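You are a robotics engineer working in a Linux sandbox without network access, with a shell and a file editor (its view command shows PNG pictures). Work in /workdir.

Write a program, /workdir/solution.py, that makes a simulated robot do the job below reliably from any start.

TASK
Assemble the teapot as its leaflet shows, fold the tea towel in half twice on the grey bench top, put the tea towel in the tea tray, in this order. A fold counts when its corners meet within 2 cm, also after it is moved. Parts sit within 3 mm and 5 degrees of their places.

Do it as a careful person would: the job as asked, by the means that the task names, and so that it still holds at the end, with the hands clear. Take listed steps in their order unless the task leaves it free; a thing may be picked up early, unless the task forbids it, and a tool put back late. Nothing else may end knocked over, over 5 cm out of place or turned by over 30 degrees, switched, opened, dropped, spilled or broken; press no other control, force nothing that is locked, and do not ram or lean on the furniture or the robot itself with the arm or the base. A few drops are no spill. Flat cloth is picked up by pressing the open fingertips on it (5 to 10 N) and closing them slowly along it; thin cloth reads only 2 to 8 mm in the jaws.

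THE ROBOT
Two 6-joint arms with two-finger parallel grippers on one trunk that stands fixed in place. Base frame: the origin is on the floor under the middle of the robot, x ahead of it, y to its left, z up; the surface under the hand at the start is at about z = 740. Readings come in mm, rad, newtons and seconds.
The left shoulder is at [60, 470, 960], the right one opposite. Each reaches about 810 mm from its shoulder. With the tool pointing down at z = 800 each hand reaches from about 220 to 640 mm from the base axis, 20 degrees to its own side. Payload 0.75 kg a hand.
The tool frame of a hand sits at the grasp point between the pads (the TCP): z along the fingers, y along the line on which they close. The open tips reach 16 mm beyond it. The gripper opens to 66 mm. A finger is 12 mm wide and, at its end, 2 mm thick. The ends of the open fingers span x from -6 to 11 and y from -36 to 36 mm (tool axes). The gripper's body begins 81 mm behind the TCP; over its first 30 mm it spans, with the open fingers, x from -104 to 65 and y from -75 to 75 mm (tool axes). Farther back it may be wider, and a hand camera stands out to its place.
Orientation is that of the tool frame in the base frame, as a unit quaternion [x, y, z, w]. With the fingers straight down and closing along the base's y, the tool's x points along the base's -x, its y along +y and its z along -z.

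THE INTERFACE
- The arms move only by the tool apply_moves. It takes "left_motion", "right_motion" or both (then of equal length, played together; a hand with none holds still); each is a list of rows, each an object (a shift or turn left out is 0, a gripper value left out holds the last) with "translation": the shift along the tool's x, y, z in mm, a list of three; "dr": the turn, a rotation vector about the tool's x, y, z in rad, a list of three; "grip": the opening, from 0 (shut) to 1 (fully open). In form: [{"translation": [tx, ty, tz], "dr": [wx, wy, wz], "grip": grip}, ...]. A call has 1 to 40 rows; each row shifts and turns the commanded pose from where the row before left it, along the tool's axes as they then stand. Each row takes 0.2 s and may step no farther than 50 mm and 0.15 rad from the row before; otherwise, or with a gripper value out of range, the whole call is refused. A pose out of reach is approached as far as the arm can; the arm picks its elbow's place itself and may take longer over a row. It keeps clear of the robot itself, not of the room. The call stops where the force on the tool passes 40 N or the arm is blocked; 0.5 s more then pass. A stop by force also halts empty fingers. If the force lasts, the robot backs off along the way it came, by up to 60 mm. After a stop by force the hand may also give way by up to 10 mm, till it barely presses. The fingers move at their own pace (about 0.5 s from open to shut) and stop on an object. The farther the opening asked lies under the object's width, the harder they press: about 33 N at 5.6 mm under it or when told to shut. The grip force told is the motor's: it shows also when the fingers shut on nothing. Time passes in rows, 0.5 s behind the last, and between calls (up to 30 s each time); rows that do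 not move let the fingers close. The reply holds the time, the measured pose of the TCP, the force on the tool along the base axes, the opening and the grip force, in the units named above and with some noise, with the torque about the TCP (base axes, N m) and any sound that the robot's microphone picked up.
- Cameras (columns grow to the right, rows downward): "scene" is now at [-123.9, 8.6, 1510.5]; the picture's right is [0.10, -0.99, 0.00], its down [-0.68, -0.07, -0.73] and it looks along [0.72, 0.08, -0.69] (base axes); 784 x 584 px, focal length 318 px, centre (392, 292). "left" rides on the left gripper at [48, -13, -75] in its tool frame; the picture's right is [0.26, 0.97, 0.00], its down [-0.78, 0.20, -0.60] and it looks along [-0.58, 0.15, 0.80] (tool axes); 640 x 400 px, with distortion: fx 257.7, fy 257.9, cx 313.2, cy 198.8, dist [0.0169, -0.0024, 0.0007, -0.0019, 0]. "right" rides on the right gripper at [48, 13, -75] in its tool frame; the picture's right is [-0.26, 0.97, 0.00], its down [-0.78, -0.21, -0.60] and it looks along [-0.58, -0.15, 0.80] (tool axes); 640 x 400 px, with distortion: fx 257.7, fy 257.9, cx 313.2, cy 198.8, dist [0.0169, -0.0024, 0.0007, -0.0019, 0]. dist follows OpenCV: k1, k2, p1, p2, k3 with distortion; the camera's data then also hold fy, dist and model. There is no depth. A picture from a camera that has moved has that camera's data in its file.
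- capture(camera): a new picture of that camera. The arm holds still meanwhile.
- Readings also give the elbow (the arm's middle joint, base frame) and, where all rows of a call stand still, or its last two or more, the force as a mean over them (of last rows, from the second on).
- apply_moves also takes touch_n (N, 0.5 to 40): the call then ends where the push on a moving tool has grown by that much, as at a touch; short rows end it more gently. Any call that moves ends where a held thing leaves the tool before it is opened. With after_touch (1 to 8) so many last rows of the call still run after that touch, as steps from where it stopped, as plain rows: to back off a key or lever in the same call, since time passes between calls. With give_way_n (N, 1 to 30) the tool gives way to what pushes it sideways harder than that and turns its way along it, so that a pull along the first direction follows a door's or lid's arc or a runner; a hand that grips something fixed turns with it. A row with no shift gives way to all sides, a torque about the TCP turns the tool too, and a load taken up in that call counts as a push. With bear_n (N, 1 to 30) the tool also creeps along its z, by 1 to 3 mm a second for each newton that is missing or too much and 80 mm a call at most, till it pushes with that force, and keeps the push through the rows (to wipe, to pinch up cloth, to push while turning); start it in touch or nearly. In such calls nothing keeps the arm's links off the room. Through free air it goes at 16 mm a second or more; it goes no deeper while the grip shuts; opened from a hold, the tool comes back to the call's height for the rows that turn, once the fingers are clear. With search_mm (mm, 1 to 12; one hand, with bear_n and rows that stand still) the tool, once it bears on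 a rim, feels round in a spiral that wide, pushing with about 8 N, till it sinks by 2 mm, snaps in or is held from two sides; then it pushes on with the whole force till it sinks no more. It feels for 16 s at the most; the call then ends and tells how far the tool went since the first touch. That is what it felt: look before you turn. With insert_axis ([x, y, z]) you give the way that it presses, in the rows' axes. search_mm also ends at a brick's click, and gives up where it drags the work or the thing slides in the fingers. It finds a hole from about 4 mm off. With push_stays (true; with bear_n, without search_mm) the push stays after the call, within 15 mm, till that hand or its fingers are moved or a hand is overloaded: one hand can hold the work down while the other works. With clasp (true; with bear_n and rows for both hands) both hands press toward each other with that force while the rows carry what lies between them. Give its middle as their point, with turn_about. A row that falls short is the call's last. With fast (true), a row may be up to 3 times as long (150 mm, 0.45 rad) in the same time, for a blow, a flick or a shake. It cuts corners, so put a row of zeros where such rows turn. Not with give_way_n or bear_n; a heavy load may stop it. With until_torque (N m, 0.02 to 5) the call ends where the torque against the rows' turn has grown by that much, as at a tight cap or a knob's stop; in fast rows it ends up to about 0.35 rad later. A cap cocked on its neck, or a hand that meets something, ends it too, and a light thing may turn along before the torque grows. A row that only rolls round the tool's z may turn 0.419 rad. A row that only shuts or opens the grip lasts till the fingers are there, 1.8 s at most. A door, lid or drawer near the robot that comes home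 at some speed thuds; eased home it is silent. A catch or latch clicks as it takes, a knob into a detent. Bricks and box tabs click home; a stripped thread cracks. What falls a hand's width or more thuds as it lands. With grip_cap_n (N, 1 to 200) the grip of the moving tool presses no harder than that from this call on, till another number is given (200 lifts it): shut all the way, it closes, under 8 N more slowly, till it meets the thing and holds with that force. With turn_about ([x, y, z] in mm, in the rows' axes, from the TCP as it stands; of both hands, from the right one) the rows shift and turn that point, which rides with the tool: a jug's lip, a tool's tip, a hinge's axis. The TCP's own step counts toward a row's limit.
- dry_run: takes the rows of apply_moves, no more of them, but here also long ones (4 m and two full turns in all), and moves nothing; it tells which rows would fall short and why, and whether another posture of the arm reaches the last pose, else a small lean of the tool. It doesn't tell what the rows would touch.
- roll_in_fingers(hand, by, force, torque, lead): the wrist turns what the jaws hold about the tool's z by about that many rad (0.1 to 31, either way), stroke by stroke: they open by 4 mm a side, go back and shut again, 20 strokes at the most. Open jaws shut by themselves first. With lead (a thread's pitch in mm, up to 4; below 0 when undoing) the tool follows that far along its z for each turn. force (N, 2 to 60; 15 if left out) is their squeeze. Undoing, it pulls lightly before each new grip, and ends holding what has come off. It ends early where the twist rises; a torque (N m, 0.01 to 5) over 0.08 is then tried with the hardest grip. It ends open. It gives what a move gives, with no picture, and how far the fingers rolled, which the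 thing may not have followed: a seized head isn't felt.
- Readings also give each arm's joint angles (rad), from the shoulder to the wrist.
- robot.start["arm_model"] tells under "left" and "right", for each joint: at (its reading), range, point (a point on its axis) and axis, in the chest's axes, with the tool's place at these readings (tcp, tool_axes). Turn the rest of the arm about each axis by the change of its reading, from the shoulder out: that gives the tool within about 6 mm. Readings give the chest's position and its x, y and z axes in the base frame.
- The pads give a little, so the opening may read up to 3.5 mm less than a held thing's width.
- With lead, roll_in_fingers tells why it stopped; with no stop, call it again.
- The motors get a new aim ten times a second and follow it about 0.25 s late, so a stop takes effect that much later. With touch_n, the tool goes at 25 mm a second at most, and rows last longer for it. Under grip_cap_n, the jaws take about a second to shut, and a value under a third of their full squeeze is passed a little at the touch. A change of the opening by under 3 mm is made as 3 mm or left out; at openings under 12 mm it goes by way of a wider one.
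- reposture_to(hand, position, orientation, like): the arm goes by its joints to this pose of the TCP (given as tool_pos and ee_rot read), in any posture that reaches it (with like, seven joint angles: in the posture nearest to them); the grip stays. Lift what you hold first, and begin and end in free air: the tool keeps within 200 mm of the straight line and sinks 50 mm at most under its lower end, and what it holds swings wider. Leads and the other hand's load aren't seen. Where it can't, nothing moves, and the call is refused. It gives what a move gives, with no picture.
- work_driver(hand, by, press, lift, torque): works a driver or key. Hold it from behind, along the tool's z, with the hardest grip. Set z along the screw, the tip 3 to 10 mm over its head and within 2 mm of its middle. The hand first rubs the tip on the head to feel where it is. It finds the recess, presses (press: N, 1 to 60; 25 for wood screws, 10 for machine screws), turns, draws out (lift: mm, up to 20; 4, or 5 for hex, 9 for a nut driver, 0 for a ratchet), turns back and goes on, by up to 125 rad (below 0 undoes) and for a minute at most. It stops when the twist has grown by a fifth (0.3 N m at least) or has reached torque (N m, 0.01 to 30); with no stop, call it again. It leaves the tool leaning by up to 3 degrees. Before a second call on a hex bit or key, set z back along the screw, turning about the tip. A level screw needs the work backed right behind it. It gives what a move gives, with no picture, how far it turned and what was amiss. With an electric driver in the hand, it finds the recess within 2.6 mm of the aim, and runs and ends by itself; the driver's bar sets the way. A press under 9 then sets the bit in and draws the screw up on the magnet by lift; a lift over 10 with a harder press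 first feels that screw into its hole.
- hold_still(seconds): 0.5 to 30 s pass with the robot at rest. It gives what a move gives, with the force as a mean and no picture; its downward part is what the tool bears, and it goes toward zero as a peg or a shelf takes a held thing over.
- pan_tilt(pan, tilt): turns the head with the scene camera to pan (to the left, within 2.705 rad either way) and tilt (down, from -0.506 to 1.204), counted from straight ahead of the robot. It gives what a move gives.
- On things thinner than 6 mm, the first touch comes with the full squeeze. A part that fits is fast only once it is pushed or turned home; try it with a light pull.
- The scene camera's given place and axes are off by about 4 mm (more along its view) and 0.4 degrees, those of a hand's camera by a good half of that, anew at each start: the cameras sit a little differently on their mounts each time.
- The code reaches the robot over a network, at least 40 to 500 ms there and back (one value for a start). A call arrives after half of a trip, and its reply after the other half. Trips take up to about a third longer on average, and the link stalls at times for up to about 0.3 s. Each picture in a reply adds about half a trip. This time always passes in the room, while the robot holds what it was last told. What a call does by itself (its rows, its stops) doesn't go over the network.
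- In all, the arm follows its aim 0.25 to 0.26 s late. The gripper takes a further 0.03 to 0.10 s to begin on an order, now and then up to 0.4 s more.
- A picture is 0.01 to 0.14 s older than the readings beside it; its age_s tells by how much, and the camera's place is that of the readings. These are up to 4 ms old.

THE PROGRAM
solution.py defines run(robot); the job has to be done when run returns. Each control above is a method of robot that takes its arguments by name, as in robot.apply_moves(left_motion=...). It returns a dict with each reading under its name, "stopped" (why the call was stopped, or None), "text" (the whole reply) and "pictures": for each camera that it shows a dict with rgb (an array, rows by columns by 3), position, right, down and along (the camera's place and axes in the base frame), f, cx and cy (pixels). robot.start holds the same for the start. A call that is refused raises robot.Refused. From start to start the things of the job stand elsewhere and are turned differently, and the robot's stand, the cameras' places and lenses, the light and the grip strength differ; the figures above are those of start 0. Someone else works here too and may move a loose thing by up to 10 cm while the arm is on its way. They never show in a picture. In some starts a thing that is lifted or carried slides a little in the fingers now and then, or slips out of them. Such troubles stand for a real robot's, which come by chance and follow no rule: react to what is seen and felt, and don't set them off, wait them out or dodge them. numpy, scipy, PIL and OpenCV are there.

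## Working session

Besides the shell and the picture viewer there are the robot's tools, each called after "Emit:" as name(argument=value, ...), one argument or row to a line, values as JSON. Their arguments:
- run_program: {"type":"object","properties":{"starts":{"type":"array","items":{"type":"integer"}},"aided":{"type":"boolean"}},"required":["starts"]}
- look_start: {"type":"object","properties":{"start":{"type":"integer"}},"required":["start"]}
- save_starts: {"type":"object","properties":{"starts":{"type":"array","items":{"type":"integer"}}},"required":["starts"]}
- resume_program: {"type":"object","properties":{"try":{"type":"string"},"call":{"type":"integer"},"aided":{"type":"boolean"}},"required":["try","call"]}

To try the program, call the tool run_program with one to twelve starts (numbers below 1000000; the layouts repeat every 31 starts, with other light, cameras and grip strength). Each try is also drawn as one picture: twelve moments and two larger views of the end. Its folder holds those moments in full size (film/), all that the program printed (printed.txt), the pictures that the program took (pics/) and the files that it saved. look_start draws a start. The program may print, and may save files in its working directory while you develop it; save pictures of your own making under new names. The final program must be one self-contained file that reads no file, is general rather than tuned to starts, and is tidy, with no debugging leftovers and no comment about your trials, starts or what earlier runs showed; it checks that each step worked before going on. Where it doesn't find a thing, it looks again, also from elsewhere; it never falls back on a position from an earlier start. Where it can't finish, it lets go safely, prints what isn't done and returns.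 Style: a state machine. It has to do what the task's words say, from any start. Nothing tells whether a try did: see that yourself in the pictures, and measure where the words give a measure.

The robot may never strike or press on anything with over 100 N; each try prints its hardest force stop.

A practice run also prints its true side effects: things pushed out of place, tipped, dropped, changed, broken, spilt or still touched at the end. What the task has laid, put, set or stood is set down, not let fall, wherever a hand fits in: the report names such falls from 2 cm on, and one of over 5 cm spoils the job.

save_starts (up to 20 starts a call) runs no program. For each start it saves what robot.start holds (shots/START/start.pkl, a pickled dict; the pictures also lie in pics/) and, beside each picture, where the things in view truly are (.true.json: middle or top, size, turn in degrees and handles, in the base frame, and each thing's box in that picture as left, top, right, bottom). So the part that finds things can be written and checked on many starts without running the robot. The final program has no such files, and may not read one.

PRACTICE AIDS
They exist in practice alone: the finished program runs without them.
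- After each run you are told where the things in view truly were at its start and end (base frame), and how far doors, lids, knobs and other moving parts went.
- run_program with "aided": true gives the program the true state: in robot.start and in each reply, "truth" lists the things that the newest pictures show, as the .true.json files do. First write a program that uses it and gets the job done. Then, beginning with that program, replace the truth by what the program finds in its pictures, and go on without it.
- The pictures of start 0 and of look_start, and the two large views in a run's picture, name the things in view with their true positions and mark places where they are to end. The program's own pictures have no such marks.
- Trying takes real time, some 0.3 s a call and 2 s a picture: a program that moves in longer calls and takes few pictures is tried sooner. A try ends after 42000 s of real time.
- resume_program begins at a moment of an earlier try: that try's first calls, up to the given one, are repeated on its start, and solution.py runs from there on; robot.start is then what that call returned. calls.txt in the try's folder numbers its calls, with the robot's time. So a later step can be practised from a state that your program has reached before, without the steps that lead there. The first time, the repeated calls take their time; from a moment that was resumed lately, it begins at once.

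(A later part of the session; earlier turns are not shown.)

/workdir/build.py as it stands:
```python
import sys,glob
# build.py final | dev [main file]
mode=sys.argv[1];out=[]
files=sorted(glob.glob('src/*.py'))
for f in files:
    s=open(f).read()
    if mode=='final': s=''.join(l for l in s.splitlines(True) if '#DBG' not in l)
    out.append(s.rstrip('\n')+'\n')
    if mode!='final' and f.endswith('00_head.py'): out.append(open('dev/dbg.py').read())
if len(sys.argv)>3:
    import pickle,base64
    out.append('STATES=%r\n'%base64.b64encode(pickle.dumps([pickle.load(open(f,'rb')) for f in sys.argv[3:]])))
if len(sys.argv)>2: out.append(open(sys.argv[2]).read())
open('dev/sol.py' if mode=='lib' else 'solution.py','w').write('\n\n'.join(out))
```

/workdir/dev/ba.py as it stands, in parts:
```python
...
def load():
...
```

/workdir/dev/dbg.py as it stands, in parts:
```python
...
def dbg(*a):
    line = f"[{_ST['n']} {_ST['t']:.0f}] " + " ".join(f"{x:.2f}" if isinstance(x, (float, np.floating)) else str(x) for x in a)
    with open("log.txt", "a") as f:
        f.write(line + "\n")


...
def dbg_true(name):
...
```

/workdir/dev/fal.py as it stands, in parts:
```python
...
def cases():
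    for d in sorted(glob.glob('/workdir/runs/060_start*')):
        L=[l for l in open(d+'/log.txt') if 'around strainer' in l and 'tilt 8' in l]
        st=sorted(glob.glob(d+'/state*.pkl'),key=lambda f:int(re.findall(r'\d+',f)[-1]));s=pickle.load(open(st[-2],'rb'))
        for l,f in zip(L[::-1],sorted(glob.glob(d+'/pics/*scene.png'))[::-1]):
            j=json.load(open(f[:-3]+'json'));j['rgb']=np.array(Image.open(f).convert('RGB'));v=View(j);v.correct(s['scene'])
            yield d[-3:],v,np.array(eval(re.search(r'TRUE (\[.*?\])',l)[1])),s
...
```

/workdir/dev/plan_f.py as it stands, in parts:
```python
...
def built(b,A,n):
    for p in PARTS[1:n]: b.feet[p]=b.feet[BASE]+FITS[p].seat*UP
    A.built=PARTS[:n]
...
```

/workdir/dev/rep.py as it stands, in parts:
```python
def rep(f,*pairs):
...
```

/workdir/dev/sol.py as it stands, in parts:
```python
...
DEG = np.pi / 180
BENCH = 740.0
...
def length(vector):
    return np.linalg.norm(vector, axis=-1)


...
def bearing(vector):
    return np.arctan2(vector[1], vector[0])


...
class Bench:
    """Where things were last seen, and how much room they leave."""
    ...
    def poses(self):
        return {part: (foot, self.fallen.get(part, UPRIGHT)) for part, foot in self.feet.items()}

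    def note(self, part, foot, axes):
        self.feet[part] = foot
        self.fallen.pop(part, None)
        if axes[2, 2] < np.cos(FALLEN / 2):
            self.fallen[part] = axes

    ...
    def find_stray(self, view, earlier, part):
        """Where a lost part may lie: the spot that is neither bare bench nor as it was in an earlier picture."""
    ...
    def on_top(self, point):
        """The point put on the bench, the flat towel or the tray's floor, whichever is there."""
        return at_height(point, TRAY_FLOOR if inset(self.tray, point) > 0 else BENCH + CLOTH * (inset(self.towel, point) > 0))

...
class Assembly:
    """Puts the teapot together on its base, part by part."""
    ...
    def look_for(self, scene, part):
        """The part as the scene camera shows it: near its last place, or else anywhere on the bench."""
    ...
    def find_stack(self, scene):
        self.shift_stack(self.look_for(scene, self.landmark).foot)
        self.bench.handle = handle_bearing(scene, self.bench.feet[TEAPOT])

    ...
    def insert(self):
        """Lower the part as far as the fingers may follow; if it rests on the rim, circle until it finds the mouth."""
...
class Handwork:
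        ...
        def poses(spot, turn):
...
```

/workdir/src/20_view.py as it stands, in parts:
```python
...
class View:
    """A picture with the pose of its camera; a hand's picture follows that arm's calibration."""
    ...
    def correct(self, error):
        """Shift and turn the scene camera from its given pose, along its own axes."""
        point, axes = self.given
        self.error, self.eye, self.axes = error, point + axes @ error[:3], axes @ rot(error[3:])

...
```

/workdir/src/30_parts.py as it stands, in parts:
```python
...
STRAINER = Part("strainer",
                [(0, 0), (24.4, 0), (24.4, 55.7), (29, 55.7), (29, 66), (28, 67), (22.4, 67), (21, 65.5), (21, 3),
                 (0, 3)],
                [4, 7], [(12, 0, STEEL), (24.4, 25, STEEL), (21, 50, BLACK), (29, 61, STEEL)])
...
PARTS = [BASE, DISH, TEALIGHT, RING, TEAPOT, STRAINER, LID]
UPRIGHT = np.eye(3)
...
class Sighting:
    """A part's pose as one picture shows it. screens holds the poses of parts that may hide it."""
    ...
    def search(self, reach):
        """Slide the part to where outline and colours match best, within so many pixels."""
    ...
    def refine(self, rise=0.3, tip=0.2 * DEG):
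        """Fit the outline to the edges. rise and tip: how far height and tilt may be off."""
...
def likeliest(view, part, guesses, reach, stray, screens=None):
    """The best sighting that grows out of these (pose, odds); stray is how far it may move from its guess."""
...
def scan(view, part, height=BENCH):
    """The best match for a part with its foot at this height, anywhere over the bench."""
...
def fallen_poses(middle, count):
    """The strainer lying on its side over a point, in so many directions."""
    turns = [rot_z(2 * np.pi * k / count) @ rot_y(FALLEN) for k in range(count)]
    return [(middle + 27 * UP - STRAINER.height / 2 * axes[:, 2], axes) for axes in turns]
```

```bash
cd /workdir && cat src/00_head.py src/20_view.py src/30_parts.py
```

```text
"""Assemble the teapot, fold the tea towel twice and lay it in the tea tray.

Lengths are in mm and angles in rad, in the robot's base frame unless said otherwise.
"""
from collections import namedtuple
from contextlib import suppress
from itertools import product, takewhile

import cv2
import numpy as np
from scipy.optimize import least_squares
from scipy.spatial import cKDTree
from scipy.spatial.transform import Rotation

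DEG = np.pi / 180
BENCH = 740.0
UP = np.array([0.0, 0.0, 1.0])


class StepFailed(Exception):
    """A step did not come out as it should."""


def rot(vector):
    return Rotation.from_rotvec(vector).as_matrix()


def rot_y(angle):
    c, s = np.cos(angle), np.sin(angle)
    return np.array([[c, 0, s], [0, 1, 0], [-s, 0, c]])


def rot_z(angle):
    c, s = np.cos(angle), np.sin(angle)
    return np.array([[c, -s, 0], [s, c, 0], [0, 0, 1]])


def rotvec(matrix):
    return Rotation.from_matrix(matrix).as_rotvec()


def length(vector):
    return np.linalg.norm(vector, axis=-1)


def unit(vector):
    return vector / (length(vector)[..., None] + 1e-12)


def at_height(point, z):
    return np.array([point[0], point[1], z], float)


def bearing(vector):
    return np.arctan2(vector[1], vector[0])


def direction(angle):
    return np.array([np.cos(angle), np.sin(angle), 0.0])


def wrap(angle, period=2 * np.pi):
    return (angle + period / 2) % period - period / 2
# ---------------------------------------------------------------- pictures

# A finger's edges as the hand camera sees them, and its hull; y counts outward from its pad.
FINGER_EDGES = np.array([[[7.3, 0.0, 15.6], [1.3, -0.1, 15.5]],
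                         [[-1.8, 0.2, 12.5], [-22.26, 5.91, -43.5]],
                         [[9.44, 2.83, 13.5], [15.83, 16.83, -18.5]]])
FINGER_HULLS = [np.array([[9.3, 0, 15.6], [-0.7, 0, 15.6], [9.3, 2.5, 15.6], [-28, 7, -58], [19, 24, -35],
                          [5, 34, -62]]),
                np.array([[19, 8, -31], [21, 23, -33], [17, 34, -35], [8, 44, -46], [-25, 60, -66], [-25, 20, -66]])]


def on_fingers(points, opening):
    """Points of one finger, placed on both in the tool frame."""
    return [(points + [0, opening / 2, 0]) * [1, sign, 1] for sign in (1, -1)]


class View:
    """A picture with the pose of its camera; a hand's picture follows that arm's calibration."""

    def __init__(self, picture, arm=None, joints=None):
        self.rgb = picture["rgb"]
        self.focal = np.array([picture["f"], picture.get("fy", picture["f"])])
        self.centre = np.array([picture["cx"], picture["cy"]])
        self.distortion = np.array(picture.get("dist", np.zeros(5)), float)
        self.arm = arm
        hidden = np.pad(np.zeros(np.subtract(self.rgb.shape[:2], 2), np.uint8), 1, constant_values=1)
        if arm:
            self.joints = arm.joints if joints is None else joints
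            self.follow_arm()
            for hull in FINGER_HULLS:
                for points in on_fingers(hull, arm.opening):
                    pixels = self.lens((points - arm.mount[0]) @ arm.mount[1]).astype(np.int32)
                    cv2.fillConvexPoly(hidden, cv2.convexHull(pixels), 1)
        else:
            axes = np.column_stack([picture[key] for key in ("right", "down", "along")])
            self.given = np.array(picture["position"], float), rot(rotvec(axes))
            self.correct(np.zeros(6))
        self.clear = cv2.dilate(hidden, np.ones((9, 9))) == 0
        self.smooth = cv2.GaussianBlur(self.rgb.astype(np.float32) + 25, (0, 0), 0.7)
        self.tone = np.log(self.smooth)
        slope = cv2.Sobel(self.tone, -1, 1, 0) + 1j * cv2.Sobel(self.tone, -1, 0, 1)
        # The direction across the edges at each pixel, as a complex number with its angle doubled.
        self.grain = (slope ** 2).sum(2) / ((abs(slope) ** 2).sum(2) + 0.05)
        # Lightness, red over green and green over blue, each against the bare bench.
        self.colour = (self.tone - self.bench_tone()) @ np.float32([[1 / 3, 1, 0], [1 / 3, -1, 1], [1 / 3, 0, -1]])

    def follow_arm(self):
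        point, axes = self.tool = self.arm.forward(self.joints + self.arm.offset)
        self.eye, self.axes = point + axes @ self.arm.mount[0], axes @ self.arm.mount[1]

    def correct(self, error):
        """Shift and turn the scene camera from its given pose, along its own axes."""
        point, axes = self.given
        self.error, self.eye, self.axes = error, point + axes @ error[:3], axes @ rot(error[3:])

    def lens(self, points):
        """Pixels of points given in the camera's frame."""
        k1, k2, p1, p2, _ = self.distortion
        x, y = np.moveaxis(points[..., :2] / np.maximum(points[..., 2:], 1), -1, 0)
        r2 = np.minimum(x * x + y * y, 4)
        gain = 1 + k1 * r2 + k2 * r2 * r2 + np.clip(2 * p1 * y + 2 * p2 * x, -0.1, 0.1)
        return np.stack([x * gain + p2 * r2, y * gain + p1 * r2], -1) * self.focal + self.centre

    def project(self, points):
        return self.lens((points - self.eye) @ self.axes)

    def cast(self, pixel, z):
        """The point at height z that a pixel shows."""
        ideal = cv2.undistortPoints(((pixel - self.centre) / self.focal).reshape(1, 1, 2), np.eye(3), self.distortion)
        ray = self.axes @ np.append(ideal, 1)
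        return self.eye + ray * (z - self.eye[2]) / min(ray[2], -0.05)

    def sample(self, image, pixels):
        x, y = np.moveaxis(np.rint(pixels).astype(int), -1, 0)
        return image[np.clip(y, 0, image.shape[0] - 1), np.clip(x, 0, image.shape[1] - 1)]

    def colour_at(self, grid):
        return cv2.remap(self.colour, self.project(grid).astype(np.float32), None, cv2.INTER_LINEAR)

    def shows(self, points):
        return self.sample(self.clear, self.project(points))

    def bench_tone(self):
        pixels = self.project(np.mgrid[260:880:10, -480:560:10, BENCH:BENCH + 1].reshape(3, -1).T)
        tones = self.sample(self.tone, pixels[self.sample(self.clear, pixels)])
        grey = tones[abs(tones[:, 0] - tones[:, 1] - 0.05) < 0.2]
        return np.median(grey if len(grey) > 20 else self.tone[self.clear], axis=0)

    def nearest_edges(self, pixels, normals, reach):
        """How far along each normal the likeliest edge lies, and its weight from 0 to 1."""
        steps = np.arange(-reach - 1, reach + 1.01, 0.5)
        shades = 0
        for side in (-1, 0, 1):
            spots = (pixels + side * normals[:, ::-1] * [1, -1])[:, None] + normals[:, None] * steps[:, None]
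            shades += cv2.remap(self.smooth, spots.astype(np.float32), None, cv2.INTER_CUBIC,
                                borderMode=cv2.BORDER_REPLICATE)
        slope = length((shades[:, 2:] - shades[:, :-2]) / shades.mean(1, keepdims=True))
        before, peak, after, steps = slope[:, :-2], slope[:, 1:-1], slope[:, 2:], steps[2:-2]
        merit = np.sqrt(peak) * ((peak >= before) & (peak > after)) * np.exp(-(steps / reach) ** 2)
        best = np.arange(len(pixels)), merit.argmax(1)
        fine = 0.25 * (after - before)[best] / ((2 * peak - before - after)[best] + 1e-9)
        return steps[best[1]] + np.clip(fine, -0.5, 0.5), np.minimum(peak[best] / 0.1, 1) * (merit[best] > 0)


def normals_of(pixels, ahead):
    return unit((ahead - pixels)[:, ::-1] * [1, -1])


def calibrate_mount(arm, pictures):
    """Find where the camera sits on the hand from the fingers, which stay put in all its pictures."""
    view = View({**pictures[0], "rgb": np.mean([picture["rgb"] for picture in pictures], axis=0)}, arm)
    start, end = np.concatenate(on_fingers(FINGER_EDGES, arm.opening)).transpose(1, 0, 2)
    shares = np.linspace(0, 1, 14)[:, None, None]
    points, ahead = [(start + (end - start) * t).reshape(-1, 3) for t in (shares, shares + 0.01)]
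    place, axes = arm.mount

    def mount(change):
        return place + 2 * change[:3], rot(0.25 * DEG * change[3:]) @ axes

    def project(spots, change):
        return view.lens((spots - mount(change)[0]) @ mount(change)[1])

    change = np.zeros(6)
    for reach in (22, 10, 4, 2):
        pixels = project(points, change)
        normals = normals_of(pixels, project(ahead, change))
        gaps, weights = view.nearest_edges(pixels, normals, reach)
        weights *= ((pixels > 3) & (pixels < np.array(view.rgb.shape[1::-1]) - 4)).all(1)
        change = least_squares(
            lambda c: np.append((((project(points, c) - pixels) * normals).sum(1) - gaps) * weights, 0.3 * c),
            change, loss="soft_l1", f_scale=0.15 * reach).x
    dbg("mount", arm.side, change, np.median(abs(gaps)))  #DBG
    arm.mount = mount(change)
# ---------------------------------------------------------------- the teapot's parts

class Part:
    """A round part, given by its section (radius, height) and recognised by outline and colour.

    creases: corners of the section that show as lines even where they are no silhouette.
    patches: circles (radius, height) on it, each with its colour against the bench.
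    """

    def __init__(self, name, section, creases, patches):
        self.name, self.creases, self.patches = name, creases, patches
        self.section = np.array(section, float)
        self.radius, self.height = self.section.max(0)
        solid = np.zeros((420, 280), np.uint8)
        cv2.fillPoly(solid, [np.rint((self.section + [0, 2]) * 4).astype(np.int32)], 1)
        self.solid = cv2.erode(solid, np.ones((3, 3))) > 0

    def hides(self, points, eye):
        """Which of the points the part hides from the eye, all in its own frame."""
        rays = unit(eye - points)
        first = np.maximum(((UP * self.height / 2 - points) * rays).sum(1) - 70, 1.2)
        spots = points[:, None] + rays[:, None] * (first[:, None] + np.arange(140))[..., None]
        return self.solid[np.clip(spots[..., 2] * 4 + 8.5, 0, 419).astype(int),
                          np.minimum(length(spots[..., :2]) * 4 + 0.5, 279).astype(int)].any(1)

    def outline(self, eye, step):
        """Points on the lines that show from the eye, and points just ahead of them on those lines."""
        far = length(eye[:2]) + 1e-6
        sides = np.roll(self.section, -1, 0) - self.section
        found = []
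        for index, (r, z) in enumerate(self.section):
            (dr0, dz0), (dr, dz) = sides[index - 1], sides[index]
            if r == 0:
                continue
            angles = np.linspace(-np.pi, np.pi, int(2 * np.pi * r / step) + 4, endpoint=False)
            below, above = [b * (far * np.cos(angles) - r) > a * (eye[2] - z) for a, b in ((dr0, dz0), (dr, dz))]
            shown = (below != above) & (dr0 * dz > dz0 * dr) | below & above & (index in self.creases)
            found += [[(r, z, angle), (r, z, angle + 0.01)] for angle in angles[shown]]
            cosine = (r + dr / dz * (eye[2] - z)) / far if dz > 0 else 1
            count = int(np.hypot(dr, dz) / step + 0.5) if abs(cosine) < 0.95 else 0
            found += [[(r + dr * t, z + dz * t, sign * np.arccos(cosine)) for t in ((k + 0.5) / count, (k + 0.6) / count)]
                      for k in range(count) for sign in (1, -1)]
        r, z, angle = np.array(found).T
        points, ahead = np.stack([r * np.cos(angle + bearing(eye)), r * np.sin(angle + bearing(eye)), z], -1)
        shown = ~self.hides(points, eye)
        return points[shown], ahead[shown]

    def swatches(self, eye):
        """Visible points on the patches, and their colours."""
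        circle = np.array([direction(angle) for angle in np.arange(12) * 30 * DEG])
        points = np.concatenate([r * circle + z * UP for r, z, _ in self.patches])
        colours = np.repeat([colour for _, _, colour in self.patches], len(circle), axis=0)
        shown = ~self.hides(points, eye)
        return points[shown], colours[shown]


BLACK, STEEL, WHITE = (-0.87, 0.02, 0.0), (-0.35, 0.0, -0.01), (0.38, 0.02, 0.04)
GREEN, CREAM = (-0.83, -0.22, 0.19), (0.19, 0.07, 0.26)
BASE = Part("warmer base",
            [(0, 0), (59.9, 0), (59.9, 4.5), (58.4, 6), (45, 6), (45, 11.5), (43.5, 13), (41, 13), (41, 6), (28, 6),
             (28, 11), (26, 11), (24.6, 9.5), (24.6, 6), (0, 6)],
            [6, 7, 10, 11], [(55, 6, BLACK), (34, 6, BLACK)])
DISH = Part("candle dish", [(0, 0), (23.9, 0), (23.9, 13), (21.1, 13), (19.6, 11.5), (19.6, 4), (0, 4)],
            [2, 4, 5], [(22.5, 13, GREEN), (12, 4, GREEN)])
TEALIGHT = Part("tealight", [(0, 0), (19, 0), (18.5, 16), (0, 16)], [2], [(11, 16, WHITE)])
RING = Part("warmer ring", [(45.6, 1.5), (47, 0), (48.9, 0), (48.9, 45), (47.1, 45), (45.6, 43.5)],
            [3, 5], [(49, 22, STEEL), (45.5, 30, STEEL)])
TEAPOT = Part("teapot",
              [(0, 0), (45, 0), (45, 6), (51.4, 6), (60.3, 22.9), (61.4, 39.5), (60.8, 50.6), (53.2, 67.5),
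               (40, 75.4), (28.9, 80.2), (28.9, 92), (25.9, 92), (25.9, 78.2), (50, 50), (40, 10), (0, 10)],
              [9], [(47, 71.5, CREAM), (57, 60, CREAM)])
STRAINER = Part("strainer",
                [(0, 0), (24.4, 0), (24.4, 55.7), (29, 55.7), (29, 66), (28, 67), (22.4, 67), (21, 65.5), (21, 3),
                 (0, 3)],
                [4, 7], [(12, 0, STEEL), (24.4, 25, STEEL), (21, 50, BLACK), (29, 61, STEEL)])
LID = Part("lid",
           [(0, 0), (19, 0), (19, 8), (29.8, 8), (29.8, 10), (25.7, 14), (8.7, 14), (8.7, 28.6), (5.4, 32), (0, 32)],
           [6], [(20, 14, CREAM), (4, 32, GREEN)])
PARTS = [BASE, DISH, TEALIGHT, RING, TEAPOT, STRAINER, LID]
UPRIGHT = np.eye(3)
FALLEN = 85.3 * DEG     # the strainer's tilt when it lies on its side
GOOD_MATCH, FAIR_MATCH = 0.42, 0.27


class Sighting:
    """A part's pose as one picture shows it. screens holds the poses of parts that may hide it."""

    def __init__(self, view, part, pose, screens=None):
        self.view, self.part, self.screens = view, part, screens or {}
        self.eye, self.camera_axes = view.eye, view.axes
        self.foot, self.axes = pose
        self.merit = self.share = 0.0

    @property
    def distance(self):
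        return length(self.view.eye - self.foot)

    @property
    def tilt(self):
        return np.arccos(min(self.axes[2, 2], 1))

    def unscreened(self, points):
        shown = np.ones(len(points), bool)
        for part, (foot, axes) in self.screens.items():
            if part is not self.part:
                shown &= ~part.hides((points - foot) @ axes, (self.view.eye - foot) @ axes)
        return shown

    def lines(self):
        """The outline's points, their pixels and the normals there."""
        step = max(2 * self.distance / self.view.focal[0], self.part.radius / 12)
        outline = self.part.outline((self.view.eye - self.foot) @ self.axes, step)
        points, ahead = self.foot + np.array(outline) @ self.axes.T
        shown = self.unscreened(points)
        pixels = self.view.project(points[shown])
        return points[shown], pixels, normals_of(pixels, self.view.project(ahead[shown]))

    def search(self, reach):
        """Slide the part to where outline and colours match best, within so many pixels."""
        view = self.view
        points, pixels, normals = self.lines()
        swatches, colours = self.part.swatches((view.eye - self.foot) @ self.axes)
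        swatches = self.foot + swatches @ self.axes.T
        shown = self.unscreened(swatches)
        if len(points) < 10 or not shown.any():
            self.merit = self.share = 0.0
            return self
        shifts = np.mgrid[-reach:reach + 1, -reach:reach + 1].reshape(2, -1, 1).transpose(1, 2, 0)

        def mean_in_view(values, spots):
            clear = view.sample(view.clear, spots)
            return (values * clear).mean(1) / np.maximum(clear.mean(1), 0.45)

        match = view.sample(view.grain, pixels + shifts) * (normals @ [1, -1j]) ** 2
        spots = view.project(swatches[shown]) + shifts
        spread = [0.7, 0.22, 0.22] if view.arm else [0.4, 0.13, 0.13]
        misfit = length((view.sample(view.colour, spots) - colours[shown]) / spread)
        merit = mean_in_view(match.real, pixels + shifts) * np.sqrt(mean_in_view(1 / (1 + misfit ** 2), spots))
        best = merit.argmax()
        self.merit, self.share = merit[best], view.sample(view.clear, pixels + shifts[best]).mean()
        if self.merit > 0 and reach:
            middle = points.mean(0)
            self.foot = self.foot + view.cast(view.project(middle) + shifts[best], middle[2]) - middle
        return self

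    def refine(self, rise=0.3, tip=0.2 * DEG):
        """Fit the outline to the edges. rise and tip: how far height and tilt may be off."""
        view = self.view
        stiffness = np.diag(1 / np.array([20, 20, rise, tip, tip]) ** 2)
        total = np.zeros(5)
        for reach in (4, 3, 3, 2, 2) if self.distance < 300 else (3, 2, 2, 2):
            points, pixels, normals = self.lines()
            clear = view.sample(view.clear, pixels)
            if clear.sum() < 10:
                break
            gaps, weights = view.nearest_edges(pixels, normals, reach)
            weights *= clear * 10 / clear.sum() / (1 + (3 * gaps / reach) ** 2)
            pivot = self.foot + self.axes[:, 2] * self.part.height / 2
            motions = [*np.eye(3), *(np.cross(axis, points - pivot) for axis in self.axes.T[:2])]
            slopes = np.array([((view.project(points + motion / 1000) - pixels) * normals).sum(1) * 1000
                               for motion in motions])
            step = np.linalg.solve(slopes * weights @ slopes.T + stiffness, slopes * weights @ gaps - stiffness @ total)
            total += step
            turn = rot(self.axes[:, :2] @ step[3:])
            self.foot, self.axes = pivot + step[:3] + turn @ (self.foot - pivot), turn @ self.axes
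        return self.search(0)

    def crispness(self):
        """The merit, weighed by how exactly the outline lies on edges."""
        _, pixels, normals = self.lines()
        clear = self.view.sample(self.view.clear, pixels)
        if clear.sum() < 10:
            return 0.0
        gaps, weights = self.view.nearest_edges(pixels, normals, 2)
        return self.merit * (weights / (1 + (2 * gaps) ** 2))[clear].mean()


def likeliest(view, part, guesses, reach, stray, screens=None):
    """The best sighting that grows out of these (pose, odds); stray is how far it may move from its guess."""
    def score(pose, odds):
        seen = Sighting(view, part, pose, screens).search(reach).refine(0.6, 0.5 * DEG)
        return (seen.crispness() + 0.04) * odds / (1 + (length(seen.foot - pose[0]) / stray) ** 2), seen

    scores = [score(*guess) for guess in guesses]
    dbg("likeliest", [round(100 * s[0]) for s in scores])  #DBG
    return max(scores, key=lambda scored: scored[0])[1]


def as_held(view, part, hold):
    """The part in the fingers, which may have slid down or swung since it lay there as in hold."""
    tips, axes = tips_of(view.tool), view.tool[1]
    guesses = [((tips + axes @ rot_y(swing * DEG) @ (hold[0] - FINGERTIP) - slide * UP, axes @ rot_y(swing * DEG) @ hold[1]),
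                (0.7 if slide else 1) * (0.6 if swing else 1))
               for slide in (0, 2.5, 5, 8) for swing in (0, -6, 6, -13, 13)]
    return likeliest(view, part, guesses, 5, 3.0)


def scan(view, part, height=BENCH):
    """The best match for a part with its foot at this height, anywhere over the bench."""
    cells = np.mgrid[230:880:80, -720:900:100, height:height + 0.5].reshape(3, -1).T
    reaches = (60 * view.focal[0] / np.maximum((cells - view.eye) @ view.axes[:, 2], 300)).astype(int)
    found = [Sighting(view, part, (cell, UPRIGHT)).search(reach)
             for cell, reach, shown in zip(cells, reaches, view.shows(cells)) if shown]
    found.sort(key=lambda sighting: -sighting.merit)
    return max((sighting.search(2).refine() for sighting in found[:4]), key=lambda sighting: sighting.merit)


def fallen_poses(middle, count):
    """The strainer lying on its side over a point, in so many directions."""
    turns = [rot_z(2 * np.pi * k / count) @ rot_y(FALLEN) for k in range(count)]
    return [(middle + 27 * UP - STRAINER.height / 2 * axes[:, 2], axes) for axes in turns]
```

```bash
cd /workdir && cat src/60_grasp.py src/70_worker.py; cat dev/fal.py dev/tip.py dev/mk.sh dev/rep.py
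```

```text
# ---------------------------------------------------------------- holding the parts

# tips: height of the fingertips' lower corners on the part; aside: their distance from its axis; width: what they close on;
# gap: their opening beforehand; squeeze in N; seat: height of its foot in the finished teapot;
# depth: how far it sinks into its seat; socket: the part that takes it.
Fit = namedtuple("Fit", "tips aside width gap squeeze seat depth socket")
FITS = {DISH: Fit(2.0, 0, 48.0, 64, 25, 6.0, 5, BASE),
        TEALIGHT: Fit(4.0, 0, 38.0, 54, 20, 10.0, 9, DISH),
        RING: Fit(27.0, 47.3, 3.4, 26, 25, 6.0, 7, BASE),
        TEAPOT: Fit(81.0, 0, 57.8, 66, 200, 45.0, 6, RING),
        STRAINER: Fit(53.0, 0, 58.0, 66, 20, 82.0, 55, TEAPOT),
        LID: Fit(16.0, 0, 17.4, 40, 20, 141.0, 8, STRAINER)}
LEANS = np.array([*range(0, 51, 5), 53, 56, 59, 62]) * DEG


def grasp_pose(arm, part, foot, axes):
    fit = FITS[part]
    return tips_at(foot + (fit.tips + 6 * abs(axes[2, 0])) * UP + arm.sign * fit.aside * axes[:, 1], axes)


def collar_grasp(pose, axes):
    """The hand's pose with its jaws round the collar of the strainer, whichever way that lies."""
    return tips_at(pose[0] + 61 * pose[1][:, 2] + 9 * axes[:, 2], axes)


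def on_edge(spot, axes):
    """The pose of the tilted strainer with the edge of its foot on a spot."""
    return spot + STRAINER.section[1, 0] * length(axes[:2, 2]) * UP, axes


def vantage(pose):
    """The pose from which the hand's camera sees well what the hand would hold at the given pose."""
    point, axes = pose
    return point + at_height(-45 * axes[:, 2], 50) + 20 * unit(at_height(axes[:, 0], 0)), axes


def hold_cost(arm, part, pose, obstacles):
    """How awkward it is to hold a part in this pose; infinite if it will not do."""
    poses = pose, vantage(pose), raised(pose, FITS[part].depth + 20)
    body, fingers = (pose[0][2] - BENCH + (boxes * pose[1][2]).min(1).sum(1).min()
                     for boxes in (BODY_BOXES, hand_boxes(FITS[part].gap)))
    if body < 5 or fingers < -2 or not all(arm.reaches(each, margin=0.5) for each in poses):
        return np.inf
    gap = min(room(arm, each, FITS[part].gap, obstacles) for each in poses[:2])
    return 3 * max(20 - gap, 0) + 60 * (not all(map(arm.reaches, poses))) if gap > 4 else np.inf


def best_hold(arm, part, foot, lean, obstacles, headings=None, favourite=None):
    """The cost of the handiest hold on an upright part at a place, and its tool axes."""
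    straight = bearing(foot - arm.shoulder) if favourite is None else favourite
    best = np.inf, None
    for heading in straight + np.arange(-135, 136, 15) * DEG if headings is None else headings:
        pose = grasp_pose(arm, part, foot, tool_axes(heading, lean))
        cost = (abs(lean) + 0.2 * abs(wrap(heading - straight))) / DEG + hold_cost(arm, part, pose, obstacles)
        if cost < best[0]:
            best = cost, pose[1]
    return best
# ---------------------------------------------------------------- looking and getting about

class Worker(Rig):
    """The robot with its cameras and what it knows of the bench."""

    def __init__(self, robot):
        super().__init__(robot)
        self.bench = Bench()
        self.scene_error = np.zeros(6)

    def picture(self, camera):
        return self.robot.capture(camera=camera)["pictures"][camera]

    def hand_view(self, arm):
        return dbg_view(self.picture(arm.side), arm)  #DBG
        return View(self.picture(arm.side), arm)

    def overview(self, attempt=0):
        """The bench in the scene camera, with the hands out of the way and the head turned anew at each attempt."""
        self.park(*self.arms)
        self.robot.pan_tilt(pan=(0.05, 0.35, -0.15)[attempt % 3], tilt=0.88)
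        view = View(self.picture("scene"))
        view.correct(self.scene_error)
        self.bench.read_flat_things(view)
        return view

    def travel(self, arm, goal, part=None, load=None, step=35.0):
        others = [hand_points(other.pose, other.opening) for other in self.arms if other is not arm]
        self.follow({arm: route(arm, goal, np.concatenate([self.bench.obstacles(part), *others]), load, step)})

    def park(self, *arms):
        """Take the hands up and aside, out of the scene camera's way."""
        ways = {}
        for arm in arms:
            point = np.array([230, 660 * arm.sign, 1060.0])
            if length(arm.pose[0] - point) > 30:
                lift = np.clip(1000 - arm.pose[0][2], 0, 120)
                back = 0.25 * at_height(arm.shoulder - arm.pose[0], 0) * (length(arm.shoulder - arm.pose[0]) > 450)
                high = at_height(arm.pose[0] + back, max(arm.pose[0][2], 1030))
                ways[arm] = raised(arm.pose, lift), (high, arm.facing(high)), (point, arm.facing(point))
        if ways:
            self.together(*in_step(ways), step=40)

    def survey_pictures(self, arm, targets, swing):
        """Pictures of each target from two sides, with the joint angles at which they were taken."""
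        shots = []
        for index, target in enumerate(targets):
            for side, least in ((1, 25), (-1, 50))[::(-1) ** index]:
                heading = bearing(target - arm.shoulder) + side * swing
                for slant in range(least, 70, 5):
                    axes = tool_axes(heading, min(slant - 25, 25) * DEG)
                    eye = at_height(target, 1010) - direction(heading) * (1010 - target[2]) * np.tan(slant * DEG)
                    pose = eye - axes @ arm.mount[0], axes
                    clear_of_arm = length((eye - arm.shoulder)[:2]) > 165
                    if clear_of_arm and arm.reaches(pose) and room(arm, pose, MAX_OPENING, self.bench.obstacles()) > 40:
                        self.travel(arm, pose)
                        shots.append((self.picture(arm.side), arm.joints))
                        break
        self.park(arm)
        return shots

    def feel_bench(self, arm):
        """Touch down lightly at spots far apart; returns the joint angles and the height at each."""
        obstacles = self.bench.obstacles()
        poses = [tips_at(spot, arm.facing(spot)) for spot in self.bench.open_spots(60)]
        poses = [pose for pose in poses if arm.reaches(raised(pose, 60)) and arm.reaches(pose)
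                 and room(arm, pose, MAX_OPENING, obstacles) > 20]
        touches, visited = [], [arm.shoulder * [1, 2, 1]]
        for _ in range(min(4, len(poses))):
            pose = max(poses, key=lambda pose: length(pose[0] - visited).min())
            self.travel(arm, raised(pose, 30))
            self.move(arm, raised(pose, 5), step=5)
            self.press([arm], 8)
            dbg("touch", arm.side, tips_of(pose), tips_of(arm.pose) - tips_of(pose), arm.force)  #DBG
            touches.append((arm, arm.joints, tips_of(pose)[2]))
            visited.append(pose[0])
            self.move(arm, raised(pose, 30), step=10)
        self.park(arm)
        return touches

    def survey(self, attempt):
        """Find everything, and calibrate both arms on the parts."""
        self.grip(self.arms, MAX_OPENING)
        bench, scene = self.bench, self.overview(attempt)
        found = [scan(scene, part) for part in PARTS]
        missing = [s.part.name for s in found if s.merit < GOOD_MATCH]
        missing += [name for name in ("towel", "tray", "leaflet") if getattr(bench, name) is None]
        if missing:
            raise StepFailed("not found: " + ", ".join(missing))
        bench.feet = {s.part: s.foot for s in found}
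        bench.handle = handle_bearing(scene, bench.feet[TEAPOT])
        views = []
        for arm in self.arms:
            targets = sorted(bench.feet.values(), key=lambda foot: length(foot - arm.shoulder))[:3 + attempt]
            shots = self.survey_pictures(arm, targets, (35 - 20 * attempt) * DEG)
            if len(shots) < 3:
                raise StepFailed(f"too few places for the {arm.side} hand to look from")
            calibrate_mount(arm, [picture for picture, _ in shots])
            views += [View(picture, arm, joints) for picture, joints in shots]
        calibration = Calibration(self.arms, scene, found)
        calibration.add_views(views)
        for arm in self.arms:
            calibration.touches += self.feel_bench(arm)
        calibration.adjust()
        dbg("cal", [(a.offset / DEG, a.shoulder - a.given_shoulder, rotvec(a.stand) / DEG) for a in self.arms], np.array([tips_of(a.forward(q + a.offset))[2] - z for a, q, z in calibration.touches]))  #DBG
        bench.feet, self.scene_error = calibration.feet, scene.error
        bench.read_flat_things(scene)
        dbg("handle", bench.handle / DEG - 360, [(p.name, f[:2]) for p, f in bench.feet.items()])  #DBG


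import sys;sys.path.insert(0,'/workdir/dev')
import sol,glob,json,re,pickle;from sol import *
from PIL import Image
sol.dbg=lambda *a:None
def cases():
    for d in sorted(glob.glob('/workdir/runs/060_start*')):
        L=[l for l in open(d+'/log.txt') if 'around strainer' in l and 'tilt 8' in l]
        st=sorted(glob.glob(d+'/state*.pkl'),key=lambda f:int(re.findall(r'\d+',f)[-1]));s=pickle.load(open(st[-2],'rb'))
        for l,f in zip(L[::-1],sorted(glob.glob(d+'/pics/*scene.png'))[::-1]):
            j=json.load(open(f[:-3]+'json'));j['rgb']=np.array(Image.open(f).convert('RGB'));v=View(j);v.correct(s['scene'])
            yield d[-3:],v,np.array(eval(re.search(r'TRUE (\[.*?\])',l)[1])),s
if __name__=='__main__':
    T=[]
    for n,v,c,s in cases():
        x,y=v.project(c).astype(int);t=cv2.resize(v.rgb[y-25:y+25,x-25:x+25],(200,200),interpolation=cv2.INTER_CUBIC);cv2.putText(t,n,(2,14),0,.5,(255,255,0));T.append(t)
    T+=[T[0]*0]*(-len(T)%7);Image.fromarray(np.vstack([np.hstack(T[i:i+7]) for i in range(0,len(T),7)])).save('/tmp/a.png')
_carry=Assembly.carry;_done=[]
def carry(A):
    if A.part is not STRAINER or _done: return _carry(A)
    _done.append(1);b=A.bench;rng=np.random.default_rng(dbg_variant(1000));ob=b.obstacles(STRAINER)
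    for i in range(3000):
        m=b.feet[BASE]+at_height(rng.normal(size=2)*130,0)
        if cKDTree(ob[:,:2]).query(m[:2])[0]<85 or length(m-b.feet[BASE])<120 or m[0]<380 or m[1]>b.feet[BASE][1]+100: continue
        ax=tool_axes(rng.uniform(-2.5,2.5),np.arcsin(-A.axes[0][2,0])+rng.choice([-48,48])*DEG)
        pose=collar_grasp(on_edge(m+8*UP,ax@A.hold[1]),ax)
        if hold_cost(A.arm,STRAINER,pose,ob)<1:
            A.carry_to(raised(pose,20));A.worker.move(A.arm,pose,step=8);A.worker.grip([A.arm],66,66,66,66);A.worker.shift(A.arm,50*UP)
            raise StepFailed('TIPPED for the test')
    return _carry(A)
Assembly.carry=carry
# mk.sh "python settings" [states]
(cat dev/guard.py; echo "$1") > /tmp/main.py; shift; python build.py dev /tmp/main.py "$@"
python solution.py
def rep(f,*pairs):
    f='/workdir/'+(f if '/' in f else __import__('glob').glob(f'/workdir/src/{f}*')[0][9:]);s=open(f).read()
    for a,b in zip(pairs[::2],pairs[1::2]):
        if '...' in a and a not in s:
            x,y=a.split('...');assert s.count(x)==1,(x,s.count(x));i=s.index(x);j=s.index(y,i+len(x)) if y else len(s);s=s[:i]+b+s[j:]
        else:
            assert s.count(a)==1,(a,s.count(a));s=s.replace(a,b)
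    open(f,'w').write(s)
```

```bash
cd /workdir && cat > /tmp/e.py <<'E'
import sys;sys.path.insert(0,'dev')
from rep import rep
rep('75','''            poses = [self.bench.poses[part] if part in self.built...        dbg("around"''','''            seen = scan(scene, part, self.bench.feet[part][2] if part in self.built else BENCH)
''',
'''    def look_around(self, scene):...    def check_complete''','''    def find_standing(self, scene, part):
        seen = self.look_for(scene, part)
        if length(seen.foot - self.seat) > 20:
            seen = Sighting(scene, part, (self.bench.on_top(seen.foot), UPRIGHT)).search(3).refine()
        self.bench.note(part, seen.foot, seen.axes)

    def find_fallen(self, scene):
        """Find the strainer, the one part that is tall enough to tip over and roll away."""
        spot = self.bench.find_stray(scene, self.worker.first_scene, STRAINER)
        seen = likeliest(scene, STRAINER, [(pose, 1) for pose in fallen_poses(spot, 24)], 5, 40, self.bench.poses)
        dbg("fallen", seen.merit, seen.foot, seen.tilt / DEG, bearing(seen.axes[:, 2]) / DEG, dbg_true(STRAINER))  #DBG
        self.bench.note(STRAINER, seen.foot, seen.axes)

    def look_around(self, scene):
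        """Find the loose parts and the stack anew."""
        for part in PARTS[len(self.built):]:
            if part is not STRAINER:
                self.find_standing(scene, part)
        self.find_stack(scene)
        if STRAINER not in self.built:
            try:
                self.find_standing(scene, STRAINER)
            except StepFailed:
                self.find_fallen(scene)

''')
rep('70','''        self.scene_error = np.zeros(6)
''','''        self.scene_error = np.zeros(6)
        self.first_scene = None
''','''        bench.feet, self.scene_error = calibration.feet, scene.error''','''        bench.feet, self.scene_error, self.first_scene = calibration.feet, scene.error, scene''')
rep('50','share < 0.12','share < 0.4','BENCH + part.radius))','BENCH + 5))')
E
python /tmp/e.py && python build.py lib && cat dev/dbg.py | head -120; ls runs/060_start*/ | head -30
```

```text
import pickle, time
np.set_printoptions(precision=1, suppress=True, linewidth=220)
_LOG = []
_ST = {"t": 0.0, "n": 0, "truth": {}, "dump": []}


def dbg(*a):
    line = f"[{_ST['n']} {_ST['t']:.0f}] " + " ".join(f"{x:.2f}" if isinstance(x, (float, np.floating)) else str(x) for x in a)
    with open("log.txt", "a") as f:
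        f.write(line + "\n")


def dbg_reply(r, rows, options):
    x = [l for l in r["text"].split("\n") if not l.startswith(("t:", "left_", "right_", "chest", "head")) and "joints allow" not in l and "as much as was asked" not in l]
    if x:
        dbg("TEXT", x)


def truth(name):
    return _ST["truth"].get(name)


def dbg_true(name):
    name = name if isinstance(name, str) else name.name.split()[-1]
    t = truth(name)
    if t is None:
        return ""
    if "own_corners" in t:
        c = np.array(t["own_corners"])
        d = lambda i, j: round(float(np.linalg.norm(c[i] - c[j])))
        return f"TRUE {c.astype(int).tolist()} top {t['top_z']} sides {length(np.array(t['corners']) - np.roll(t['corners'], 1, 0)).astype(int)} open {t['lies_open']} d01 {d(0,1)} d23 {d(2,3)} d03 {d(0,3)} d12 {d(1,2)} d02 {d(0,2)} d13 {d(1,3)} " + str({k: v for k, v in t.items() if k not in ('name', 'corners', 'own_corners', 'top_z', 'lies_open', 'centre')})
    return f"TRUE {t.get('centre', t.get('top'))} z {t.get('foot_top_z')} tilt {t.get('tilt')} yaw {t.get('yaw')}"


class Spy:
    def __init__(self, robot):
        self._r = robot
        self.start = robot.start
        self.Refused = robot.Refused
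        self._note(robot.start)

    def _note(self, r):
        if r.get("t") is not None:
            _ST["t"] = r["t"]
        for t in r.get("truth") or []:
            _ST["truth"][t["name"].split()[-1] if t["name"] != "tea tray" else "teatray"] = t

    def __getattr__(self, name):
        def call(**k):
            r = getattr(self._r, name)(**k)
            _ST["n"] += 1
            self._note(r)
            return r
        return call


def dbg_view(pic, arm):
    import sys
    with open("views.pkl", "ab") as f:
        pickle.dump(dict(n=_ST["n"], tag=sys._getframe(2).f_code.co_name, pic=pic, side=arm.side, q=arm.joints, w=arm.opening, offset=arm.offset, shoulder=arm.shoulder, stand=arm.stand, mount=arm.mount, truth=dict(_ST["truth"])), f)
    return View(pic, arm)


def dbg_state(w):
    b = w.bench
    s = dict(arms=[dict(vars(a)) for a in w.arms], scene=w.scene_error, feet={p.name: f for p, f in b.feet.items()}, rest={k: v for k, v in vars(b).items() if k not in ("feet", "fallen")})
    pickle.dump(s, open(f"state{_ST['n']}.pkl", "wb"))


def dbg_restore(w):
    import base64
    S = pickle.loads(base64.b64decode(STATES))
    s = min(S, key=lambda s: sum(length(a.joints - d["joints"]) for a, d in zip(w.arms, s["arms"])) + abs(s.get("t", _ST["t"]) - _ST["t"]) / 100)
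    for a, d in zip(w.arms, s["arms"]):
        vars(a).update({k: d[k] for k in ("offset", "shoulder", "stand", "mount", "slack") if k in d})
    if "scene" in s:
        w.scene_error = s["scene"]
        w.bench.feet = {p: s["feet"][p.name] for p in PARTS}
        vars(w.bench).update(s["rest"])
    return s


def dbg_job(j, state):
    w = j.worker; b = w.bench
    if state.__name__ in ("survey", "check_part", "hand_over", "seat_part", "pick_part", "next_part"): return
    s = dict(arms=[dict(vars(a)) for a in w.arms], scene=w.scene_error, feet={p.name: f for p, f in b.feet.items()}, rest={k: v for k, v in vars(b).items() if k not in ("feet", "fallen")},
             state=state.__name__, built=len(j.assembly.built), towel=j.towel and tuple(j.towel), goal=j.goal and tuple(j.goal), to_do=j.to_do, t=_ST["t"])
    pickle.dump(s, open(f"state{_ST['n']}.pkl", "wb"))


def dbg_run(robot):
    j = Job(Spy(robot))
    if robot.start["t"] > 5:
        s = dbg_restore(j.worker); j.assembly.built = PARTS[:s.get("built", 7)]; j.to_do = s.get("to_do", j.to_do[1:])
        j.towel, j.goal = [s.get(k) and Cloth(*s[k]) for k in ("towel", "goal")]
        j.on_failure = j.let_go_of_towel if len(j.assembly.built) == 7 else j.look_for_parts
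        j.survey = getattr(j, globals().get("BEGIN") or s.get("state", "look_at_towel"))
    if globals().get("END"):
        r = j.reached
        def reached(n):
            r(n)
            if n <= END: raise KeyboardInterrupt
        j.reached = reached
    try:
        j.run()
    except KeyboardInterrupt:
        pass


def dbg_corner(merit, best, cloth, along, across):
    t = truth("towel"); k = best.corner(along, across); near = ""
    if t:
        c = np.array(t["own_corners"]); near = ((c - k) @ rot_z(best.angle))[length(c - k) < 45].round(1).tolist()
    dbg("corner", along, across, merit, k, "moved", (k - cloth.corner(along, across))[:2], (best.angle - cloth.angle) / DEG, "true-seen", near)


def dbg_snap(w, cams, name):
    from PIL import Image
    for cam in cams.split():
        im = w.picture(cam)["rgb"]
runs/060_start105/:
calls.txt
film
film.png
log.txt
pics
printed.txt
solution.py
state102.pkl
state130.pkl
state149.pkl
state176.pkl
state179.pkl
state182.pkl
state207.pkl
state233.pkl
state247.pkl
state257.pkl
state259.pkl
state261.pkl
views.pkl

runs/060_start106/:
calls.txt
film
film.png
log.txt
pics
printed.txt
solution.py
```

```bash
cd /workdir && cat > /tmp/t.py <<'E'
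import sys;sys.path.insert(0,'dev')
from fal import *
from types import SimpleNamespace as NS
seenn={}
for n,v,c,s in cases():
    seenn[n]=seenn.get(n,0)+1
    if seenn[n]>2: continue
    d=glob.glob('/workdir/runs/060_start*'+n)[0]
    f=sorted(glob.glob(d+'/pics/*scene.png'))
    f=[x for x in f if not x.endswith('000_scene.png')][0]
    j=json.load(open(f[:-3]+'json'));j['rgb']=np.array(Image.open(f).convert('RGB'));v0=View(j);v0.correct(s['scene'])
    b=Bench();vars(b).update(s['rest']);b.feet={p:s['feet'][p.name] for p in PARTS}
    A=Assembly(NS(bench=b,first_scene=v0));A.built=PARTS[:5]
    try:
        A.look_around(v)
    except StepFailed as e:
        print(n,e);continue
    foot,ax=b.poses[STRAINER]
    print(n,STRAINER in b.fallen,(foot+33*ax[:,2]-c).round(),round(bearing(ax[:,2])/DEG))
E
python /tmp/t.py; grep -h "around strainer" runs/060_start*/log.txt | grep "tilt 8" | awk '{print $NF, $(NF-2)}' | uniq; python - <<'E'
import pickle
f=open('/workdir/runs/060_start105/views.pkl','rb')
while True:
    try: v=pickle.load(f)
    except EOFError: break
print(v['truth']['strainer'])
E
```

```text
105 True [-6.  4. -0.] -15
105 True [ 1.  2. -0.] 165
106 True [-0.  2. -0.] -135
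107 True [ 1.  2. -0.] -150
107 True [-5. -1. -0.] 45
108 True [-24.  -3.  -0.] 90
109 True [ 0. 13.  1.] -45
110 True [-2.  2. -0.] -165
111 True [ 0.  1. -0.] 90
112 True [-8.  1. -0.] 0
113 True [-1.  1. -0.] -150
113 True [-0.  0. -0.] -150
114 True [-2. -1.  1.] 60
114 True [1. 1. 1.] -120
115 True [-0. -3. -0.] -135
115 True [-3. -3. -0.] 45
116 True [-3.  0. -0.] 45
116 True [-3. -0. -0.] 45
-100.0 86
139.0 85
-41.0 86
-36.0 85
163.0 85
-76.0 86
-3.0 85
-104.0 86
121.0 85
-31.0 85
-47.0 86
139.0 86
{'name': 'tea strainer', 'centre': [530.0, 21.0, 768.0], 'size': [58.0, 58.0, 67.0], 'yaw': -100.0, 'tilt': 86, 'foot_top_z': [731.0, 804.0]}
```

```bash
cd /workdir && sh dev/mk.sh "$(cat dev/tip.py)" && cat dev/guard.py dev/lg.sh
```

```text
_follow=Rig.follow
def follow(self,paths,*a,**k):
    L,R=self.arms;n=len(next(iter(paths.values())));P={x:paths.get(x,[x.pose]*n) for x in self.arms}
    if len(self.bench.feet)==7 and self.bench.feet[LID][2]>800:
        g=[min(room(L,l,L.opening,hand_points(r,R.opening)),room(R,r,R.opening,hand_points(l,L.opening))) for l,r in zip(P[L],P[R]) if length(l[0]-r[0])<330]
        ob=self.bench.obstacles();o=min(room(x,p,x.opening,ob) for x in paths for p in paths[x])
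        bad=[(x.side,i,x.inverse(p)/DEG) for x in paths for i,p in enumerate(paths[x]) if not x.reaches(p)]
        if g and min(g)<15 or o<10 or bad: dbg('   close',min(g+[99]),'obst',o,bad[-1:])
    r=_follow(self,paths,*a,**k)
    e={x.side:x.pose[0]-p[-1][0] for x,p in paths.items() if length(x.pose[0]-p[-1][0])>7 and p[-1][0][2]<1040}
    if e and not r: dbg('   off',e)
    return r
Rig.follow=follow
# lg.sh dir start-pattern end-pattern [exclude]
awk "/$2/{p=1} p&&/$3/{exit} p" runs/$1/log.txt | egrep -v "likeliest|\] (towel|tray|leaflet) |${4:-zzzz}" | sed 's/array//g; s/np.float64//g; s/{}//; s/ open [0-9.]* d01.*d13 [0-9]*//; s/  */ /g; s/741\. //; s/[(),]//g; s/^\[\([0-9]*\) [0-9]*\]/\1/; s/\([0-9][0-9][0-9]\)\.[0-9]*/\1/g' | cut -c1-${W:-190}
```

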